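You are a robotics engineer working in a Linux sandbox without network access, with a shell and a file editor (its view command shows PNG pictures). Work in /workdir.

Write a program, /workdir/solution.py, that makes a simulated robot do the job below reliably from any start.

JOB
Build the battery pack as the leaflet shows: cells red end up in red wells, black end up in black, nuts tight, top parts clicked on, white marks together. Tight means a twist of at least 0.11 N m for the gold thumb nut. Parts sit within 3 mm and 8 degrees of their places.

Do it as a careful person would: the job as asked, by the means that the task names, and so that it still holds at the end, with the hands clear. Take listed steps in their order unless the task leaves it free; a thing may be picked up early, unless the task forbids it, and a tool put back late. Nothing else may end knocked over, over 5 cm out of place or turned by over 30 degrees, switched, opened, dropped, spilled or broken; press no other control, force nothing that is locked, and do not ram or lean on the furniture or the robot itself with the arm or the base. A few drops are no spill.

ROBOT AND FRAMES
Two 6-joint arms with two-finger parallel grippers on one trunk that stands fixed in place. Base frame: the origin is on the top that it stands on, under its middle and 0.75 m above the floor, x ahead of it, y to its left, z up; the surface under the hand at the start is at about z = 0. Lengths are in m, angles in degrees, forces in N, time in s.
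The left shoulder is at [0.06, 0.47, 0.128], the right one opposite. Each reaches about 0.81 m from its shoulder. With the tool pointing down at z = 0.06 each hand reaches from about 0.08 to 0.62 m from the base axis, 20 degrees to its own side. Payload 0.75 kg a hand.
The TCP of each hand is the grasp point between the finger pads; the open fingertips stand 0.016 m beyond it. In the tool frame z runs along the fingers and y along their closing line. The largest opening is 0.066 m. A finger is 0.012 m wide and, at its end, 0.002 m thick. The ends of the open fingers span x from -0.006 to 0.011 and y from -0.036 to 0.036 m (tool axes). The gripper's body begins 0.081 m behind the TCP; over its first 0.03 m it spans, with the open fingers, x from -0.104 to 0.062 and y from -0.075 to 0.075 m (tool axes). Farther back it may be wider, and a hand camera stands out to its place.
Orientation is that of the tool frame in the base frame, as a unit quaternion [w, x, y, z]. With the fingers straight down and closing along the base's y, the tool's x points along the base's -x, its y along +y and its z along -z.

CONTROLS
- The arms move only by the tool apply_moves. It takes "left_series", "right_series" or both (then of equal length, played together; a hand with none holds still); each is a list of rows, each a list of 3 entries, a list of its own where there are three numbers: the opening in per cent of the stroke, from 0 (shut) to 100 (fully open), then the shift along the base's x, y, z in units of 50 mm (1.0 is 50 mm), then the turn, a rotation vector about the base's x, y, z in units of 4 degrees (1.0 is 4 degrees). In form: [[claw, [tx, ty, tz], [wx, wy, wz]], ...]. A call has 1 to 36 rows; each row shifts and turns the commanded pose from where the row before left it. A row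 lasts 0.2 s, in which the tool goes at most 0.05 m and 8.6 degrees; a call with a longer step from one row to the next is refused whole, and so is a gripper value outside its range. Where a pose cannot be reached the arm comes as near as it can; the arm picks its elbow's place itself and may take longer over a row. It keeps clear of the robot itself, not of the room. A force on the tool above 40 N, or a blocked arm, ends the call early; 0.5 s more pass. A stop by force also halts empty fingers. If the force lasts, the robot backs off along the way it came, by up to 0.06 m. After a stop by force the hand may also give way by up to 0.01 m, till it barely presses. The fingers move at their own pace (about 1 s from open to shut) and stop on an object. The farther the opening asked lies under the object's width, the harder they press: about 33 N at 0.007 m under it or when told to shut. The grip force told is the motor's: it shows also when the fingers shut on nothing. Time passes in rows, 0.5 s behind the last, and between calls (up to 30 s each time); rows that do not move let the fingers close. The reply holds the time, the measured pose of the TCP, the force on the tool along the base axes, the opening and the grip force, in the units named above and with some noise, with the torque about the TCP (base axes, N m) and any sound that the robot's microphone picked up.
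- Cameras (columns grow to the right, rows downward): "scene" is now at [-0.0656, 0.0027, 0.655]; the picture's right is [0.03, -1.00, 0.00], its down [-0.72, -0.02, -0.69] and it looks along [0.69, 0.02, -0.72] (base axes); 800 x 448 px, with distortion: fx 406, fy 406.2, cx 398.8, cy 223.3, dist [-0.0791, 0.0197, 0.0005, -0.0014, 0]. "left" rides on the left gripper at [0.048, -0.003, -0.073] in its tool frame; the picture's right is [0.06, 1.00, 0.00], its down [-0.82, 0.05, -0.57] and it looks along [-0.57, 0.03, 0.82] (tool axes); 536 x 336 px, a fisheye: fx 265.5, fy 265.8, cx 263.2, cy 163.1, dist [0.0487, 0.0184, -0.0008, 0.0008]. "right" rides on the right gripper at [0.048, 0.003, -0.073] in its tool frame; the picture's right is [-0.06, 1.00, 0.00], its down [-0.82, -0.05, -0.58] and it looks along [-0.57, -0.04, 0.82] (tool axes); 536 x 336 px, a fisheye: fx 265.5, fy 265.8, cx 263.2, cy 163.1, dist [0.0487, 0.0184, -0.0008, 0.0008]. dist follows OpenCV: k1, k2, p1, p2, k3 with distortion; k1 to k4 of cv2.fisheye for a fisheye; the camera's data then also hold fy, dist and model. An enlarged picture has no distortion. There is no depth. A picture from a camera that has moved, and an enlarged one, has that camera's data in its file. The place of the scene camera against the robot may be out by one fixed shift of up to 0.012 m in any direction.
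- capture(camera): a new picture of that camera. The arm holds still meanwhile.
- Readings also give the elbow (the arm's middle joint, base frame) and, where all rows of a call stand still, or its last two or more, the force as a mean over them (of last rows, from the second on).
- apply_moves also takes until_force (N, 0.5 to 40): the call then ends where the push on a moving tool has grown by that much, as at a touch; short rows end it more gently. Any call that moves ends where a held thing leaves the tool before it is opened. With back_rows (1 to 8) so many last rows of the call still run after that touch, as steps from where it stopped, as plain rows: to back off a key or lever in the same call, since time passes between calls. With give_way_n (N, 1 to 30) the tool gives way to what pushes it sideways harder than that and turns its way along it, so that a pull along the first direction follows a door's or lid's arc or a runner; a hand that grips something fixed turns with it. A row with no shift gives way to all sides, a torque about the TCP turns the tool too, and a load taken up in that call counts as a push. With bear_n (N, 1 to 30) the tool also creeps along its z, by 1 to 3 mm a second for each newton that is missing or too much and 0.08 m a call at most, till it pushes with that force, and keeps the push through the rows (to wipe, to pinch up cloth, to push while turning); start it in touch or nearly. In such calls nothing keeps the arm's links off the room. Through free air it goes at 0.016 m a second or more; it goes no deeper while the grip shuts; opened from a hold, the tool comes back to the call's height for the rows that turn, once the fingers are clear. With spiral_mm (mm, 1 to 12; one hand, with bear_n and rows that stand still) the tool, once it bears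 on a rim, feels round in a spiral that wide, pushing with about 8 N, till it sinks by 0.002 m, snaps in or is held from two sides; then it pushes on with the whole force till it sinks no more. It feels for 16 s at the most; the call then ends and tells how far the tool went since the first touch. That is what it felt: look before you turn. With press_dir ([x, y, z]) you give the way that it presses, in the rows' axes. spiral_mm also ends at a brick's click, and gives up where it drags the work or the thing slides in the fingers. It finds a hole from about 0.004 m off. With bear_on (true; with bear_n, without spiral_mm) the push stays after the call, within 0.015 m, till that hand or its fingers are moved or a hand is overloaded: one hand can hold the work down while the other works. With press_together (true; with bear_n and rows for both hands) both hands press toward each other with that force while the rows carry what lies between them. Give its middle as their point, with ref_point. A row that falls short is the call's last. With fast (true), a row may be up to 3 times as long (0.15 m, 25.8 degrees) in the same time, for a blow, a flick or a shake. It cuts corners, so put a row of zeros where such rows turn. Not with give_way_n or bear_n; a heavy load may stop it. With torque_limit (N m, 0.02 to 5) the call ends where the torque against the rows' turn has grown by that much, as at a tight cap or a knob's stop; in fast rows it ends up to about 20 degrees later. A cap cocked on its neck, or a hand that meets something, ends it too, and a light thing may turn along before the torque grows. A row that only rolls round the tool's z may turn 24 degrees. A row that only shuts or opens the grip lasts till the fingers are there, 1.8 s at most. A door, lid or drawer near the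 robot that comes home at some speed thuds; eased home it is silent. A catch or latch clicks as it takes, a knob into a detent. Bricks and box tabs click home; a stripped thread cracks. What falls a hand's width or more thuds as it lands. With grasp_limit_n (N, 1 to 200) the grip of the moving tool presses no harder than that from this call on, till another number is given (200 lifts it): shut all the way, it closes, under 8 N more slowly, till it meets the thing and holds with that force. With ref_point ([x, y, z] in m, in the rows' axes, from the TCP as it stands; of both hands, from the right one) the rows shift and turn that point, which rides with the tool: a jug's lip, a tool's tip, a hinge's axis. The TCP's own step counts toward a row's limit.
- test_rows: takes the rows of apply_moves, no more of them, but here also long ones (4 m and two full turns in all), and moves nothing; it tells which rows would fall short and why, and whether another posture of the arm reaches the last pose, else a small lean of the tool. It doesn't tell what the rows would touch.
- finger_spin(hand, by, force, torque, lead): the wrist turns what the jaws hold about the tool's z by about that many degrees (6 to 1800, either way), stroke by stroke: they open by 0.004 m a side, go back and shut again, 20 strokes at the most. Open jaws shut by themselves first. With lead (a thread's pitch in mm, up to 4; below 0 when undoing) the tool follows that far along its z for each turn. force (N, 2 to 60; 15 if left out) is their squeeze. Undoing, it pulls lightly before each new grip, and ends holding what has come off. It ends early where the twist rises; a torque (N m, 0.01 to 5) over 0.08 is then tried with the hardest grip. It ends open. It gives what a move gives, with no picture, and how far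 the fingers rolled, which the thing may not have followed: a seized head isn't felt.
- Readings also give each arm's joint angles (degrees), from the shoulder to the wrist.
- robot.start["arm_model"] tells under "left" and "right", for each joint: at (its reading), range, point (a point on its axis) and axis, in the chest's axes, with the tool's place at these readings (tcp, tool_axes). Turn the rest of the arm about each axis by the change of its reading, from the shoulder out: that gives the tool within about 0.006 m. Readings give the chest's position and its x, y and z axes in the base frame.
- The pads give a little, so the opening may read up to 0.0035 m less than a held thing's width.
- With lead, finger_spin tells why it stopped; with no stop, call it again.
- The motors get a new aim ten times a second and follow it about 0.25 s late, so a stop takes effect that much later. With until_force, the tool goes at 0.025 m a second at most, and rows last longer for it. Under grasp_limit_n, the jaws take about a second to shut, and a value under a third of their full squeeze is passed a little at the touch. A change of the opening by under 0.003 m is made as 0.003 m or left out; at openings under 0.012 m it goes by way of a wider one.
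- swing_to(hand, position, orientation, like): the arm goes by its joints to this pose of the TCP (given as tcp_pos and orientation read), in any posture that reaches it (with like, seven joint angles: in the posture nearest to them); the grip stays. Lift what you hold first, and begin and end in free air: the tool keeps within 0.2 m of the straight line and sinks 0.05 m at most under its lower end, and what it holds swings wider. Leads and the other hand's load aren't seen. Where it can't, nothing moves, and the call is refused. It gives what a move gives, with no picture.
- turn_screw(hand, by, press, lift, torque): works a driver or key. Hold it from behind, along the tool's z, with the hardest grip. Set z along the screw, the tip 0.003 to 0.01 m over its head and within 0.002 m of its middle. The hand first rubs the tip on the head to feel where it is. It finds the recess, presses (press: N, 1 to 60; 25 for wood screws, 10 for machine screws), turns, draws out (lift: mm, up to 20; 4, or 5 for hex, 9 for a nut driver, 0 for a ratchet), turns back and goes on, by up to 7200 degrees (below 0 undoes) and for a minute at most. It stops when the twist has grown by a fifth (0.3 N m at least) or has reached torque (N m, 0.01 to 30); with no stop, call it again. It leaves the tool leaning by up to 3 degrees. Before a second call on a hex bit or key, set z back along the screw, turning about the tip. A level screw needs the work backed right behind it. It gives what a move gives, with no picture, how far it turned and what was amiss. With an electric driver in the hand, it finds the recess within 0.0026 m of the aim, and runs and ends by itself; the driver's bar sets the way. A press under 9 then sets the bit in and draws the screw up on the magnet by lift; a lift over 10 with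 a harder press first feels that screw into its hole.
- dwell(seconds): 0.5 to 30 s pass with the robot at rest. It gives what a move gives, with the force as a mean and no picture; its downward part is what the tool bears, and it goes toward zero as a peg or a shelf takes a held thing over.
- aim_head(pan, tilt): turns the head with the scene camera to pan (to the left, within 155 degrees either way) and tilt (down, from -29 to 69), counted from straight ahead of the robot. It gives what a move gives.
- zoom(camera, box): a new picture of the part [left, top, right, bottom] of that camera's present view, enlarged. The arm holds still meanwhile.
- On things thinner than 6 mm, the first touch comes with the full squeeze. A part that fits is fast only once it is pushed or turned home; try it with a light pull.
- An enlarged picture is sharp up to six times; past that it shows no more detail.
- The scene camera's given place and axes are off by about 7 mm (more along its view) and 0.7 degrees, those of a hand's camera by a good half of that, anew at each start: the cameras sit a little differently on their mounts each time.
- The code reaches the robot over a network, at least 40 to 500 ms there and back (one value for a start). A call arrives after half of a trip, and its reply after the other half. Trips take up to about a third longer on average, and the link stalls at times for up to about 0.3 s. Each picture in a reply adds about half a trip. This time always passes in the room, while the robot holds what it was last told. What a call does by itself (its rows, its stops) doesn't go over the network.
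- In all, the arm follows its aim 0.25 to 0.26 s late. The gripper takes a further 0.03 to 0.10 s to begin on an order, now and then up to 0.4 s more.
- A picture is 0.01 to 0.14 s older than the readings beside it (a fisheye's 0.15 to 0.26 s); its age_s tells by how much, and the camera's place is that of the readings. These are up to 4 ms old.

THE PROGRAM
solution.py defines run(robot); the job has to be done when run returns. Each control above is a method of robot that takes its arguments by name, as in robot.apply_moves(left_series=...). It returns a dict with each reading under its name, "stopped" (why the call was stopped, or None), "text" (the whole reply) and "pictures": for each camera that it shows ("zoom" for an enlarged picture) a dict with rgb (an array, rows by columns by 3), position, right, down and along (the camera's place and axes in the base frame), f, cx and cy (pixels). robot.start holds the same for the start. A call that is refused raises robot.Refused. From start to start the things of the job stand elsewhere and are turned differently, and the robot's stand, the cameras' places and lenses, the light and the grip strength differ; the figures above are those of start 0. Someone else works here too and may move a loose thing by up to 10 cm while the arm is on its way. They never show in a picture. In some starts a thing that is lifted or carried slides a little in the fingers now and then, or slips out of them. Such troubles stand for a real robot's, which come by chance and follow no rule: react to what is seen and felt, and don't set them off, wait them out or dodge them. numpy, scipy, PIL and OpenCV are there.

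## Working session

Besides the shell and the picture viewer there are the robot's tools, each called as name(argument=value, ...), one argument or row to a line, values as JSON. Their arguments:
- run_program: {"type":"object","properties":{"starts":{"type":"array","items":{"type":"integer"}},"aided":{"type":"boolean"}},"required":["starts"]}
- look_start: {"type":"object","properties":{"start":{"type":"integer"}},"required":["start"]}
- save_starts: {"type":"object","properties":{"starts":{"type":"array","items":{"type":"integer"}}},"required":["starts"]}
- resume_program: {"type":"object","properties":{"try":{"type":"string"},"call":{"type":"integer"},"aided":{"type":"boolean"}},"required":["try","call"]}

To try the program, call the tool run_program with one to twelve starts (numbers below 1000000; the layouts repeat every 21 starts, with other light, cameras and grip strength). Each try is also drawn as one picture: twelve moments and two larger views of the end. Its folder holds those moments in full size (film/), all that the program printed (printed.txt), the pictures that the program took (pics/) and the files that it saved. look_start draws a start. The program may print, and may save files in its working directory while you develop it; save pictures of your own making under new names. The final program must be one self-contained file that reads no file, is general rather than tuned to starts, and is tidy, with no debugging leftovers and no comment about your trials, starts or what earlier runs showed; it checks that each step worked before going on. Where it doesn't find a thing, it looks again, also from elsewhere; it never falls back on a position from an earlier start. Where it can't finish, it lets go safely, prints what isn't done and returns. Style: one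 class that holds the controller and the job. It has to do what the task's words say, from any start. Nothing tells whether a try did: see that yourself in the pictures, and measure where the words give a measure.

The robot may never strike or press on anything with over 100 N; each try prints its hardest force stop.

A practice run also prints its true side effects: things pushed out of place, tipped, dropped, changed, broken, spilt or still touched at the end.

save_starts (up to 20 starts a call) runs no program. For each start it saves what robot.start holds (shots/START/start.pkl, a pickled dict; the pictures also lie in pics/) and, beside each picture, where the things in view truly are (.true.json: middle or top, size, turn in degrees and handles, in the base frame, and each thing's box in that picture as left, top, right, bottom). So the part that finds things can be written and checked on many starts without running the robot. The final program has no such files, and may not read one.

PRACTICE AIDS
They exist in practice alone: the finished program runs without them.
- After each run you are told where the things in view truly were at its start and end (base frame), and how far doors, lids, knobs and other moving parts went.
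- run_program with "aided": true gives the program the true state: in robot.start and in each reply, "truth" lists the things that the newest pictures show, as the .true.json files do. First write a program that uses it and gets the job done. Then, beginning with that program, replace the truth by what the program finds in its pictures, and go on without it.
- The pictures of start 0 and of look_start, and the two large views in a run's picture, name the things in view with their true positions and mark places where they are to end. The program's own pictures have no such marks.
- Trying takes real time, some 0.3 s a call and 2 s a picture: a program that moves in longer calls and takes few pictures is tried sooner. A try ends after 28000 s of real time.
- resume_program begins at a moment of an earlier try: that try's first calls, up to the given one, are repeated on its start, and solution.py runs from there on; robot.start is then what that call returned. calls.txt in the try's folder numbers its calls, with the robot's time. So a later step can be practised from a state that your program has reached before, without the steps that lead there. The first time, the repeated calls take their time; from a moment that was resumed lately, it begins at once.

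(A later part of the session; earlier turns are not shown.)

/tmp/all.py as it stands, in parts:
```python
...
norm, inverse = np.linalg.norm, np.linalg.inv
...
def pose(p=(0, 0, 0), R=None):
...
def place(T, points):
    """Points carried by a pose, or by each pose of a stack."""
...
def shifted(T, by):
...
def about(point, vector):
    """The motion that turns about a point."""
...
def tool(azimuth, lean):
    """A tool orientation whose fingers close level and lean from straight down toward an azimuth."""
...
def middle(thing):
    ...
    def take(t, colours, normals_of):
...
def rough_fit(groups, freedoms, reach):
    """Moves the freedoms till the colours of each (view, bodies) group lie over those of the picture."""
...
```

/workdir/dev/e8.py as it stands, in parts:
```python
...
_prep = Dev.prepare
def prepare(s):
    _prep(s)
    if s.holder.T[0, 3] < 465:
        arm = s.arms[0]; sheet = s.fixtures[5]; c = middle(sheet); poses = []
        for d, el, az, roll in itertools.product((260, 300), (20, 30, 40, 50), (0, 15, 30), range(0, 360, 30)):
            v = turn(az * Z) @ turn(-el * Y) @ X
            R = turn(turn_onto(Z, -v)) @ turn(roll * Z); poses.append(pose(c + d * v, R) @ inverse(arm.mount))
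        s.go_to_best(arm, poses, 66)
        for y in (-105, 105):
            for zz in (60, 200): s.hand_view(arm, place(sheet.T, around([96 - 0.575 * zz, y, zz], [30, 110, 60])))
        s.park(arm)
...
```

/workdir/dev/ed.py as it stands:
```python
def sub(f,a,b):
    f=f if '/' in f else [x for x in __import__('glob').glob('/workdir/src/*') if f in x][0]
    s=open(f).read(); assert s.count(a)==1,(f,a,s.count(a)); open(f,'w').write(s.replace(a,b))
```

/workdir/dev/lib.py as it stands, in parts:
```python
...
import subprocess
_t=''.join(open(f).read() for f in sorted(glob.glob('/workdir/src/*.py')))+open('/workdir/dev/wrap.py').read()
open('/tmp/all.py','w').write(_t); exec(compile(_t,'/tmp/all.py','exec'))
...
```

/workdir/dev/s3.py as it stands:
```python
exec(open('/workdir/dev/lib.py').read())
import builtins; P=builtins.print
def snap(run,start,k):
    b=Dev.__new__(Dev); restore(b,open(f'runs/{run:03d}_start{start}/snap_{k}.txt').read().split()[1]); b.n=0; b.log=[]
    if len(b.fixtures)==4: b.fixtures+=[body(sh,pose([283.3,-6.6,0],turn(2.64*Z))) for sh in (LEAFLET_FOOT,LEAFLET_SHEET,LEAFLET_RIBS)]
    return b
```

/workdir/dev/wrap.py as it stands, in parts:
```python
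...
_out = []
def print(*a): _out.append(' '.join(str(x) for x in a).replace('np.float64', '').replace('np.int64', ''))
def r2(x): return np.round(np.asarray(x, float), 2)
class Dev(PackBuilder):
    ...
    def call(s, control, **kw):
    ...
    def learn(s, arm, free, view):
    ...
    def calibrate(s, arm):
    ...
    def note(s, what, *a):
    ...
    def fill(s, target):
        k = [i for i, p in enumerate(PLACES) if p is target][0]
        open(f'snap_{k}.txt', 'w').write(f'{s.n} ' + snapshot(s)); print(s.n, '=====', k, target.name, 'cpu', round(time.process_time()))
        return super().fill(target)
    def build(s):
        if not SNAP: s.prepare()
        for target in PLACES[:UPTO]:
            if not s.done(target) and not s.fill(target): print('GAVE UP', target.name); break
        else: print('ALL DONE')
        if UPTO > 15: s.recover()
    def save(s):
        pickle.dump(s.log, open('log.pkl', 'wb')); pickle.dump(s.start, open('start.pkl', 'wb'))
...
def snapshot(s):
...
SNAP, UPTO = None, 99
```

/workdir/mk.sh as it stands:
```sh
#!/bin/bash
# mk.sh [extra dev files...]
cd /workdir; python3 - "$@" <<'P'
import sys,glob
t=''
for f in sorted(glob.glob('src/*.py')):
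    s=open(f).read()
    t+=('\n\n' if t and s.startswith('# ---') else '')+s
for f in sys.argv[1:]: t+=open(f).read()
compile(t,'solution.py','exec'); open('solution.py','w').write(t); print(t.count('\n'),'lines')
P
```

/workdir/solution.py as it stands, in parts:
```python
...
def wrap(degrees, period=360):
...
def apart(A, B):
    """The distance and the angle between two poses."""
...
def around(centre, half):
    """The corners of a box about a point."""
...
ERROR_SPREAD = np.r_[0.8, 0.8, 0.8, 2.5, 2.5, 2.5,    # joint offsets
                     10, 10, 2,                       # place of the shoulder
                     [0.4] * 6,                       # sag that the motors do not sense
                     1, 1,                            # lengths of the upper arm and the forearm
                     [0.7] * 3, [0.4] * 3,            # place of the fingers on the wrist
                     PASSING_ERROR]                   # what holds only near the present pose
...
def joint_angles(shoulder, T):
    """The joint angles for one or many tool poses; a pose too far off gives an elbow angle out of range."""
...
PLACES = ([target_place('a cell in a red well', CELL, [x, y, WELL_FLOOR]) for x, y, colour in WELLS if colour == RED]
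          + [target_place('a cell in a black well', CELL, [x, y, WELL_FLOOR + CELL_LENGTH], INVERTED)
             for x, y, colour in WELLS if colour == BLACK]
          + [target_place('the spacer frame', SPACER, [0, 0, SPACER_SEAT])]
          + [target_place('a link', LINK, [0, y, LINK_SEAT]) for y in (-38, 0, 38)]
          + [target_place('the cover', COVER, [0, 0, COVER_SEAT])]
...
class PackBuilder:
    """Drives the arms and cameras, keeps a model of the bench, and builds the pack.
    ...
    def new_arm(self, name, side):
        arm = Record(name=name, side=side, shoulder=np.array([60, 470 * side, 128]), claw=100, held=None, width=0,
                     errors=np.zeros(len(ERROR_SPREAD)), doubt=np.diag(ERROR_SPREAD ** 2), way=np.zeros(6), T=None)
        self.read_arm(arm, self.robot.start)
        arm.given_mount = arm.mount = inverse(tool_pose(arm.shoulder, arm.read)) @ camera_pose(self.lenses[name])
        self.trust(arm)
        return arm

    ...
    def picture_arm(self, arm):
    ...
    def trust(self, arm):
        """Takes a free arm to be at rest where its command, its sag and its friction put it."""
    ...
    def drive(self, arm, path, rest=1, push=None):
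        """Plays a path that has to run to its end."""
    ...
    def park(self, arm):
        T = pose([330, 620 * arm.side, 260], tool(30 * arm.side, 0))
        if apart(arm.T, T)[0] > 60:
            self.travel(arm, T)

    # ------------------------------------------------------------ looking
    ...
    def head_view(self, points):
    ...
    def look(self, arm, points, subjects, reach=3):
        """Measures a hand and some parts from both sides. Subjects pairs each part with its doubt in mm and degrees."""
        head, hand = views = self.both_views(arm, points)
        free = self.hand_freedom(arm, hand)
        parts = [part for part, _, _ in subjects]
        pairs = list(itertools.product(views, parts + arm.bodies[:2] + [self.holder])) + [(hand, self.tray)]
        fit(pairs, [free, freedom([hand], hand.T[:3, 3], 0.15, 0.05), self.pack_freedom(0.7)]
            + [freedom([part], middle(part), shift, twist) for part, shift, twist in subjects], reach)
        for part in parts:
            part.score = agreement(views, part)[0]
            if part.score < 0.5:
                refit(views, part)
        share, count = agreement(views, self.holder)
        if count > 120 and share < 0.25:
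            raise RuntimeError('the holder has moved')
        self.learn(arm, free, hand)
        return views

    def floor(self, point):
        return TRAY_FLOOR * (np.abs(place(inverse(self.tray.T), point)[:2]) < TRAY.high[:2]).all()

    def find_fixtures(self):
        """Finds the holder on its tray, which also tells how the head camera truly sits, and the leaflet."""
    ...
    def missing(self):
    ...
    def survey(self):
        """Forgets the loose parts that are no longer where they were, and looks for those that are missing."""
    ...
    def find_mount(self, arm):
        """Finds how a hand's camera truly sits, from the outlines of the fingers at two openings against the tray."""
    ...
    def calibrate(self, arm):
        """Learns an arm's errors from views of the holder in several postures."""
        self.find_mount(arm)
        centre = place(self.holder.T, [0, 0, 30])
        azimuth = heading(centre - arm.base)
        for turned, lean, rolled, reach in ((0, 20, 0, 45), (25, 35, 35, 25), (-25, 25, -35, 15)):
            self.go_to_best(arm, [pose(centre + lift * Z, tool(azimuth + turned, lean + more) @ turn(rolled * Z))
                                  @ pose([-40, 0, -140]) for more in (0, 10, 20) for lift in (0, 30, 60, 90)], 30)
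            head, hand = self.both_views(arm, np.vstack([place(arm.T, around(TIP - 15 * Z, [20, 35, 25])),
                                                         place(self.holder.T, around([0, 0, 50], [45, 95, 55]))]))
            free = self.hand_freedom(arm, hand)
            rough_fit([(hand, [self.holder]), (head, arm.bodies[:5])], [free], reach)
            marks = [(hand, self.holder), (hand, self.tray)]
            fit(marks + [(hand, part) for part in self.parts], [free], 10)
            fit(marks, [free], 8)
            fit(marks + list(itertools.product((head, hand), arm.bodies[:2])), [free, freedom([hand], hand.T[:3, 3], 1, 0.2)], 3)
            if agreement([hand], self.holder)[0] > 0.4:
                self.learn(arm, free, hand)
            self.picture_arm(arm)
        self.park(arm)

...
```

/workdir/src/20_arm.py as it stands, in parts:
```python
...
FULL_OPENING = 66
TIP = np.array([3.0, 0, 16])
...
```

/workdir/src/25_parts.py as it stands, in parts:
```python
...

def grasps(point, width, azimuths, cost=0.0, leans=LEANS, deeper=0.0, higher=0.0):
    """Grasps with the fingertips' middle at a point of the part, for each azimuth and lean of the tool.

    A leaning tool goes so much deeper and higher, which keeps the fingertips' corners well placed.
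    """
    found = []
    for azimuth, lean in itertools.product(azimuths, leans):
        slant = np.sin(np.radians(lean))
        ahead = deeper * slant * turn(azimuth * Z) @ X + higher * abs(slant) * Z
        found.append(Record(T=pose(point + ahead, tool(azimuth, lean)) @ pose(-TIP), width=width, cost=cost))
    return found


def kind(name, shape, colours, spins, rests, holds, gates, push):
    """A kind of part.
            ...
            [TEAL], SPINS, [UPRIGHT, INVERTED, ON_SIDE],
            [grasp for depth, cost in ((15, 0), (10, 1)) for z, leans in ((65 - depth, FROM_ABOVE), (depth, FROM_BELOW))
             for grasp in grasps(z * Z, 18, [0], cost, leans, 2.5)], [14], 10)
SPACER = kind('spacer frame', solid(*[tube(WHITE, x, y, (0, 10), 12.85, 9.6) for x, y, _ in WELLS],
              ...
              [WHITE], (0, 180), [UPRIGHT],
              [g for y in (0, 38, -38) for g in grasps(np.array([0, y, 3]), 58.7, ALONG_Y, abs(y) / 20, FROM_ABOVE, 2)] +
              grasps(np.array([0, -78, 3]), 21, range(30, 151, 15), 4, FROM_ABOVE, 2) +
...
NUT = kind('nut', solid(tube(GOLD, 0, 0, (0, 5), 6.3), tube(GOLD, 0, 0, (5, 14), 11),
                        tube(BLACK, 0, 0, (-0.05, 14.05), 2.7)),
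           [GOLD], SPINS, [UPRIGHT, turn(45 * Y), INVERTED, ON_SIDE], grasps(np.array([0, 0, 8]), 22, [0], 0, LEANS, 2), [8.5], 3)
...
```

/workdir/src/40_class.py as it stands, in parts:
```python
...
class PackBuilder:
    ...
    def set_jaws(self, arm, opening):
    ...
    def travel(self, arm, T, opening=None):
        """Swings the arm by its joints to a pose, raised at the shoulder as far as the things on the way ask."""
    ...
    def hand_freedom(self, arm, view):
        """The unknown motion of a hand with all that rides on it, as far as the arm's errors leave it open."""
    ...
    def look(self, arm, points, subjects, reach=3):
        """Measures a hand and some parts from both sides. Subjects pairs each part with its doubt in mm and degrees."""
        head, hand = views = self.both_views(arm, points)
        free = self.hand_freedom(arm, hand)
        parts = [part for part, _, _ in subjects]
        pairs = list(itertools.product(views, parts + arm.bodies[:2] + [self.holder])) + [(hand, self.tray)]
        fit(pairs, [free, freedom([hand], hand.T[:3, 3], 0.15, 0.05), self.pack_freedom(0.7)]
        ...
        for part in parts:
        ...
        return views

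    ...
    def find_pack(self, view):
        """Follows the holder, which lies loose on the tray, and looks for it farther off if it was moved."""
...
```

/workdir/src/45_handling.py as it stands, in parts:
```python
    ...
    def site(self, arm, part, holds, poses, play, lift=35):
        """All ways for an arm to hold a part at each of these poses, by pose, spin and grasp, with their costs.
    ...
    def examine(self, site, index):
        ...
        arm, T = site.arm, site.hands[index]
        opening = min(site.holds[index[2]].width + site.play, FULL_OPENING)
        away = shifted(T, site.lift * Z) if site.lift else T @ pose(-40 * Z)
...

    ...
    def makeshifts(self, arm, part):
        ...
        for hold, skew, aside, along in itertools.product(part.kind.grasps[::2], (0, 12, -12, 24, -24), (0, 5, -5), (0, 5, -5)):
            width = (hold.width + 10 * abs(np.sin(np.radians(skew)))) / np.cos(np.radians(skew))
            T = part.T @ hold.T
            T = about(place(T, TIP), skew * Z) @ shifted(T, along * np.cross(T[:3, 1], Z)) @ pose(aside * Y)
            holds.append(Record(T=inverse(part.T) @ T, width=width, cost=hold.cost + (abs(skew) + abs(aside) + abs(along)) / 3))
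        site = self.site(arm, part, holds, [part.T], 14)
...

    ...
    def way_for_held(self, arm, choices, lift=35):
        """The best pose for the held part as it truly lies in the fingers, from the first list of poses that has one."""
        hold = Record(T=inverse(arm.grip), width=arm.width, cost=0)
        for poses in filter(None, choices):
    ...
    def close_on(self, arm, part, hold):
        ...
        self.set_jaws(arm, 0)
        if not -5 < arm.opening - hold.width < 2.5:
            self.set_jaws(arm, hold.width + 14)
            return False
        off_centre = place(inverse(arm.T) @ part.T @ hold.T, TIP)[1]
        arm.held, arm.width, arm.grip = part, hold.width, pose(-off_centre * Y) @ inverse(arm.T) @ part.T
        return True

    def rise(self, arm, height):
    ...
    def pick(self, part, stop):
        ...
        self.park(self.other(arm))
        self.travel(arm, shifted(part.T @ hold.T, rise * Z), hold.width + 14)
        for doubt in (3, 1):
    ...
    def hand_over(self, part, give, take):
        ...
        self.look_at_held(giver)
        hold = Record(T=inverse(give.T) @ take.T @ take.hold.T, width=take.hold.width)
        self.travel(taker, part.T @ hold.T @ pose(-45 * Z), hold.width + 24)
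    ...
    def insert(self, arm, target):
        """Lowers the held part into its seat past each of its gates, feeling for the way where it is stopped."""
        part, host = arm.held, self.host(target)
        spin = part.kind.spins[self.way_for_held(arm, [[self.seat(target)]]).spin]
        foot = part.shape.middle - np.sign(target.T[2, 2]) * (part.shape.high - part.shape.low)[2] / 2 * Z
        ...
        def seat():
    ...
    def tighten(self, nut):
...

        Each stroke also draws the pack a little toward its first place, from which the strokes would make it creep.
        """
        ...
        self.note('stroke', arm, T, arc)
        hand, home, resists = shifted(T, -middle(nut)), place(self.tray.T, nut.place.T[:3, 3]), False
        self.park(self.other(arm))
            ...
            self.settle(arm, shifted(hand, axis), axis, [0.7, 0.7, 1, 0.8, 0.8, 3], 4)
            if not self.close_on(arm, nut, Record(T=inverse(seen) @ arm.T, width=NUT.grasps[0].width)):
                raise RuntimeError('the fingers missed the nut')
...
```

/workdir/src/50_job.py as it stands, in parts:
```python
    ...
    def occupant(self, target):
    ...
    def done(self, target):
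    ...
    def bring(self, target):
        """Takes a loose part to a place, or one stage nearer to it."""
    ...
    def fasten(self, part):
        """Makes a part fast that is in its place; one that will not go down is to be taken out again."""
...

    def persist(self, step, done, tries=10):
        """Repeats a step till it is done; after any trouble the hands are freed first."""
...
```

```bash
cd /workdir && grep -n "miss" runs/023_start21/dev.txt | tail -5; python3 - <<'P'
import sys; sys.path.insert(0,'dev')
from ed import sub
# grasp records
sub('25_parts','''def grasps(point, width, azimuths''','''def grasp(T, width, cost=0.0, skew=0):
    """A hand's pose in the frame of a part; the span is what the jaws meet, which is wider where they come askew."""
    span = (width + 10 * abs(np.sin(np.radians(skew)))) / np.cos(np.radians(skew))
    return Record(T=T, width=width, cost=cost, skew=skew, span=span)


def grasps(point, width, azimuths''')
sub('25_parts','found.append(Record(T=pose(point + ahead, tool(azimuth, lean)) @ pose(-TIP), width=width, cost=cost))','found.append(grasp(pose(point + ahead, tool(azimuth, lean)) @ pose(-TIP), width, cost))')
s=open('src/25_parts.py').read()
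s=s.replace('[grasp for','[hold for').replace('for grasp in grasps','for hold in grasps').replace('[g for y in (0, 38, -38) for g in','[hold for y in (0, 38, -38) for hold in')
open('src/25_parts.py','w').write(s)
sub('45_handling','opening = min(site.holds[index[2]].width + site.play, FULL_OPENING)','opening = min(site.holds[index[2]].span + site.play, FULL_OPENING)')
sub('45_handling','''            width = (hold.width + 10 * abs(np.sin(np.radians(skew)))) / np.cos(np.radians(skew))
''','')
sub('45_handling','holds.append(Record(T=inverse(part.T) @ T, width=width, cost=hold.cost + (abs(skew) + abs(aside) + abs(along)) / 3))',
 'holds.append(grasp(inverse(part.T) @ T, hold.width, hold.cost + (abs(skew) + abs(aside) + abs(along)) / 3, skew))')
sub('45_handling','hold = Record(T=inverse(arm.grip), width=arm.width, cost=0)','hold = grasp(inverse(arm.grip), arm.width)')
sub('45_handling','''        if not -5 < arm.opening - hold.width < 2.5:
            self.set_jaws(arm, hold.width + 14)
            return False
        off_centre = place(inverse(arm.T) @ part.T @ hold.T, TIP)[1]
        arm.held, arm.width, arm.grip = part, hold.width, pose(-off_centre * Y) @ inverse(arm.T) @ part.T
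        return True
''','''        if not hold.width - 5 < arm.opening < hold.span + 2.5:
            self.set_jaws(arm, hold.span + 14)
            return False
        squared = arm.opening < (hold.width + hold.span) / 2 - 1
        off_centre = place(inverse(arm.T) @ part.T @ hold.T, TIP)[1]
        part.T = about(place(arm.T, TIP), squared * hold.skew * Z) @ shifted(part.T, -off_centre * arm.T[:3, 1])
        arm.held, arm.width, arm.grip = part, hold.width if squared else hold.span, inverse(arm.T) @ part.T
        return True
''')
sub('45_handling','self.travel(arm, shifted(part.T @ hold.T, rise * Z), hold.width + 14)','self.travel(arm, shifted(part.T @ hold.T, rise * Z), hold.span + 14)')
sub('45_handling','hold = Record(T=inverse(give.T) @ take.T @ take.hold.T, width=take.hold.width)','hold = grasp(inverse(give.T) @ take.T @ take.hold.T, take.hold.width)')
sub('45_handling','Record(T=inverse(seen) @ arm.T, width=NUT.grasps[0].width)','grasp(inverse(seen) @ arm.T, NUT.grasps[0].width)')
sub('45_handling','self.way_for_held(arm, [[self.seat(target)]]).spin','self.way_for_held(arm, [[self.seat(target)]], part.kind.gates[0] + 28).spin')
sub('45_handling','shifted(T, -middle(nut)), place(self.tray.T, nut.place.T[:3, 3]), False','shifted(T, -middle(nut)), middle(nut), False')
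sub('45_handling','toward its first place, from','toward where it stood, from')
sub('40_class','''            free = self.hand_freedom(arm, hand)
            rough_fit(''','''            self.find_pack(head)
            free = self.hand_freedom(arm, hand)
            rough_fit(''')
P
grep -n "self.holder, self.tray, self.plate\|def find_fixtures" src/40_class.py
```

```text
233:598   miss [1.4  0.   0.31] holder [-18.9  -69.33  21.51]
247:627   miss [0.2  4.38 0.36] holder [-17.72 -68.47  22.25]
307:804   miss [0.2  4.26 0.41] holder [-10.48 -63.35  28.52]
362:989   miss [2.47 1.68 0.38] holder [-10.66 -61.74  28.07]
371:1011   miss [0.22 0.67 2.15] holder [-13.78 -61.46  27.68]
259:    def find_fixtures(self):
276:        self.holder, self.tray, self.plate = self.fixtures[:3]
```

```bash
cd /workdir && python3 - <<'P'
import sys; sys.path.insert(0,'dev')
from ed import sub
sub('40_class','''            self.find_pack(head)
            free = self.hand_freedom(arm, hand)
            rough_fit(''','''            free = self.hand_freedom(arm, hand)
            rough_fit(''')
sub('40_class','''        """Learns an arm's errors from views of the holder in several postures."""
        self.find_mount(arm)
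        centre = place(self.holder.T, [0, 0, 30])
''','''        """Learns an arm's errors from views of the holder in several postures, in which the holder has to stay put."""
        arm.errors, arm.doubt, arm.mount = 0 * ERROR_SPREAD, np.diag(ERROR_SPREAD ** 2), arm.given_mount
        self.picture_arm(arm)
        self.find_mount(arm)
        stood, centre, sightings = self.holder.T, place(self.holder.T, [0, 0, 30]), 0
''')
sub('40_class','''                self.learn(arm, free, hand)
            self.picture_arm(arm)
        self.park(arm)
''','''                self.learn(arm, free, hand)
                sightings += 1
            self.picture_arm(arm)
        self.park(arm)
        self.find_pack(self.head_view(place(stood, around([0, 0, 50], [150, 200, 50]))))
        arm.calibrated = sightings > 1 and apart(stood, self.holder.T)[0] < 4
''')
sub('40_class','''errors=np.zeros(len(ERROR_SPREAD)), doubt=np.diag(ERROR_SPREAD ** 2), way=np.zeros(6), T=None)''',
'''errors=0 * ERROR_SPREAD, doubt=np.diag(ERROR_SPREAD ** 2), calibrated=False, way=np.zeros(6), T=None)''')
sub('40_class','''    def find_fixtures(self):
        """Finds the holder on its tray, which also tells how the head camera truly sits, and the leaflet."""
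        self.call('aim_head', pan=0, tilt=52)
''','''    def find_fixtures(self, pan, tilt):
        """Finds the holder on its tray, which also tells how the head camera truly sits, and the leaflet."""
        self.call('aim_head', pan=pan, tilt=tilt)
        self.fixtures = []
''')
sub('40_class','''        T = pose([330, 620 * arm.side, 260], tool(30 * arm.side, 0))
        if apart(arm.T, T)[0] > 60:
            self.travel(arm, T)
''','''        if apart(arm.T, arm.rest)[0] > 60:
            self.travel(arm, arm.rest)
''')
sub('40_class','''        arm = Record(name=name, side=side, shoulder=np.array([60, 470 * side, 128]), claw=100, held=None, width=0,
                     errors=0 * ERROR_SPREAD, doubt=np.diag(ERROR_SPREAD ** 2), calibrated=False, way=np.zeros(6), T=None)''',
'''        arm = Record(name=name, side=side, shoulder=np.array([60, 470 * side, 128]), T=None, way=np.zeros(6),
                     rest=pose([330, 620 * side, 260], tool(30 * side, 0)), claw=100, held=None, width=0,
                     errors=0 * ERROR_SPREAD, doubt=np.diag(ERROR_SPREAD ** 2), calibrated=False)''')
s=open('src/50_job.py').read()
s=s[:s.index('    def persist(')]+'''    def attempt(self, step, *arguments):
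        """Runs a step and tells whether it went without trouble."""
        try:
            step(*arguments)
        except (RuntimeError, ValueError, cv2.error, self.robot.Refused) as trouble:
            print(f'Trouble: {trouble}.')
            self.note('trouble', trouble)
            return False
        return True

    def clear_hands(self):
        return any(self.attempt(self.recover) for _ in range(3))

    def persist(self, step, done, tries):
        """Repeats a step till it is done; after any trouble the hands are freed first."""
        for _ in range(tries):
            if done() or not (self.attempt(step) or self.clear_hands()):
                break
        return done()

    def fill(self, target):
        return self.persist(lambda: self.fasten(part) if (part := self.occupant(target)) else self.bring(target),
                            lambda: self.done(target), 12)

    def spread_arms(self):
        """Takes the arms out of the head camera's view, high above whatever stands on the bench."""
        for arm in self.arms:
            raised, goal = arm.read - 8 * np.eye(6)[1], joint_angles(arm.shoulder, arm.rest)
            self.drive(arm, [*np.linspace(arm.read, raised, 4)[1:], *np.linspace(raised, goal, 22)[1:]])
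            self.trust(arm)

    def prepare(self):
        """Finds what stands on the bench and calibrates the arms; tells whether that worked."""
        return (any(self.attempt(self.spread_arms) for _ in range(2))
                and any(self.attempt(self.find_fixtures, *gaze) for gaze in ((0, 52), (0, 47), (8, 56), (-8, 56)))
                and self.attempt(self.survey)
                and all(self.persist(lambda: self.calibrate(arm), lambda: arm.calibrated, 4) for arm in self.arms))

    def build(self):
        if self.prepare():
            all(self.fill(target) for target in PLACES)
            if not self.clear_hands():
                for arm in self.arms:
                    self.attempt(self.let_go, arm, 20)
        left = [target.name for target in PLACES if not self.done(target)]
        print(f'Not done: {", ".join(left)}.' if left else 'The pack is built.')


def run(robot):
    PackBuilder(robot).build()
'''
open('src/50_job.py','w').write(s)
s=open('dev/wrap.py').read()
a=s.index('    def build(s):'); b=s.index('    def save(s):')
s=s[:a]+'''    def prepare(s):
        if SNAP:
            for a in s.arms: a.rest = pose([330, 620 * a.side, 260], tool(30 * a.side, 0))
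        return bool(SNAP) or super().prepare()
'''+s[b:]
s=s.replace('''        k = [i for i, p in enumerate(PLACES) if p is target][0]
''','''        k = [i for i, p in enumerate(PLACES) if p is target][0]
        if k >= UPTO: return False
        if s.done(target): return True
''')
s=s.replace("def print(*a): _out.append(' '.join(str(x) for x in a).replace('np.float64', '').replace('np.int64', ''))",
"""import builtins
def print(*a):
    _out.append(' '.join(str(x) for x in a).replace('np.float64', '').replace('np.int64', ''))
    if _out[-1].startswith(('Trouble', 'Not done', 'The pack')): builtins.print(_out[-1][:110])""")
open('dev/wrap.py','w').write(s)
P
cat > dev/e9.py <<'P'

_b = Dev.prepare
def _prepare(s):
    _b(s); s.survey(); open('snap_0.txt', 'w').write(f'{s.n} ' + snapshot(s)); print('missing', [k.name for k in s.missing()])
Dev.prepare = _prepare
P
cat dev/p3.py; ./mk.sh dev/wrap.py; python3 -m pyflakes solution.py 2>&1 | head
```

```text
# offline planning on real snapshots, optionally with things moved
exec(open('/workdir/dev/s3.py').read())
import os
SN={0:(23,21),1:(23,22),**{k:(24,k) for k in (6,7,8,10,11,12,13,14,15,16,17,18)}}
SN.update({int(d.split('start')[1])%21:(25,int(d.split('start')[1])) for d in glob.glob('runs/025_*')})
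def world(k):
    b=snap(*SN[k],0)
    for a in b.arms: a.held=None; b.follow(a,pose([330,620*a.side,260],tool(30*a.side,0)))
    return b
def show(r): return f"{r.cost:.0f}"+''.join(f" {x.arm.name[0]}{angle(-(x.T@x.hold.T)[:3,2],Z):.0f}/{x.hold.width:.0f}" for x in r.stops)
def simulate(b,verbose=True):
    out=[]
    for tg in PLACES:
        t=time.time(); seat=b.seat(tg); parts=sorted(b.loose(tg.kind),key=lambda p:norm(middle(p)-seat[:3,3]))
        if not parts: out.append(f'none {tg.kind.name}'); continue
        try: r=b.plan(parts,seat); p=r.part
        except RuntimeError: r=Record(cost=1000,stops=[]); p=parts[0]
        if r.cost>25 or (len(r.stops)>2 and tg.kind is not CELL) or time.time()-t>10: out.append(f'{tg.kind.name[:5]} [{show(r)}] {time.time()-t:.0f}s')
        p.T=seat; p.place=tg; p.fast=True
        if tg.kind is NUT:
            arm,T,arc=b.longest_stroke(p); out.append(f'arc {arm.name[0]}{arc:.0f}')
    return out
if __name__=='__main__':
    for k in map(int,sys.argv[1:]):
        b=world(k); P(k,round(b.holder.T[0,3]),round(b.fixtures[4].T[1,3]),' | '.join(simulate(b)),flush=True)
2036 lines
python3.13: No module named pyflakes
```

```bash
cd /workdir && export OMP_NUM_THREADS=1 OPENBLAS_NUM_THREADS=1 && cat dev/s3.py && time timeout 500 python3 dev/p3.py 7
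```

```text
exec(open('/workdir/dev/lib.py').read())
import builtins; P=builtins.print
def snap(run,start,k):
    b=Dev.__new__(Dev); restore(b,open(f'runs/{run:03d}_start{start}/snap_{k}.txt').read().split()[1]); b.n=0; b.log=[]
    if len(b.fixtures)==4: b.fixtures+=[body(sh,pose([283.3,-6.6,0],turn(2.64*Z))) for sh in (LEAFLET_FOOT,LEAFLET_SHEET,LEAFLET_RIBS)]
    return b
7 536 -25 cell [22 r39/18 r56/18 l61/18 l75/18] 57s | arc l120 | arc r98 | modul [32 l45/25 l44/25 l45/25 l45/25] 3s
real	1m15.873s
user	1m14.948s
sys	0m0.602s
```

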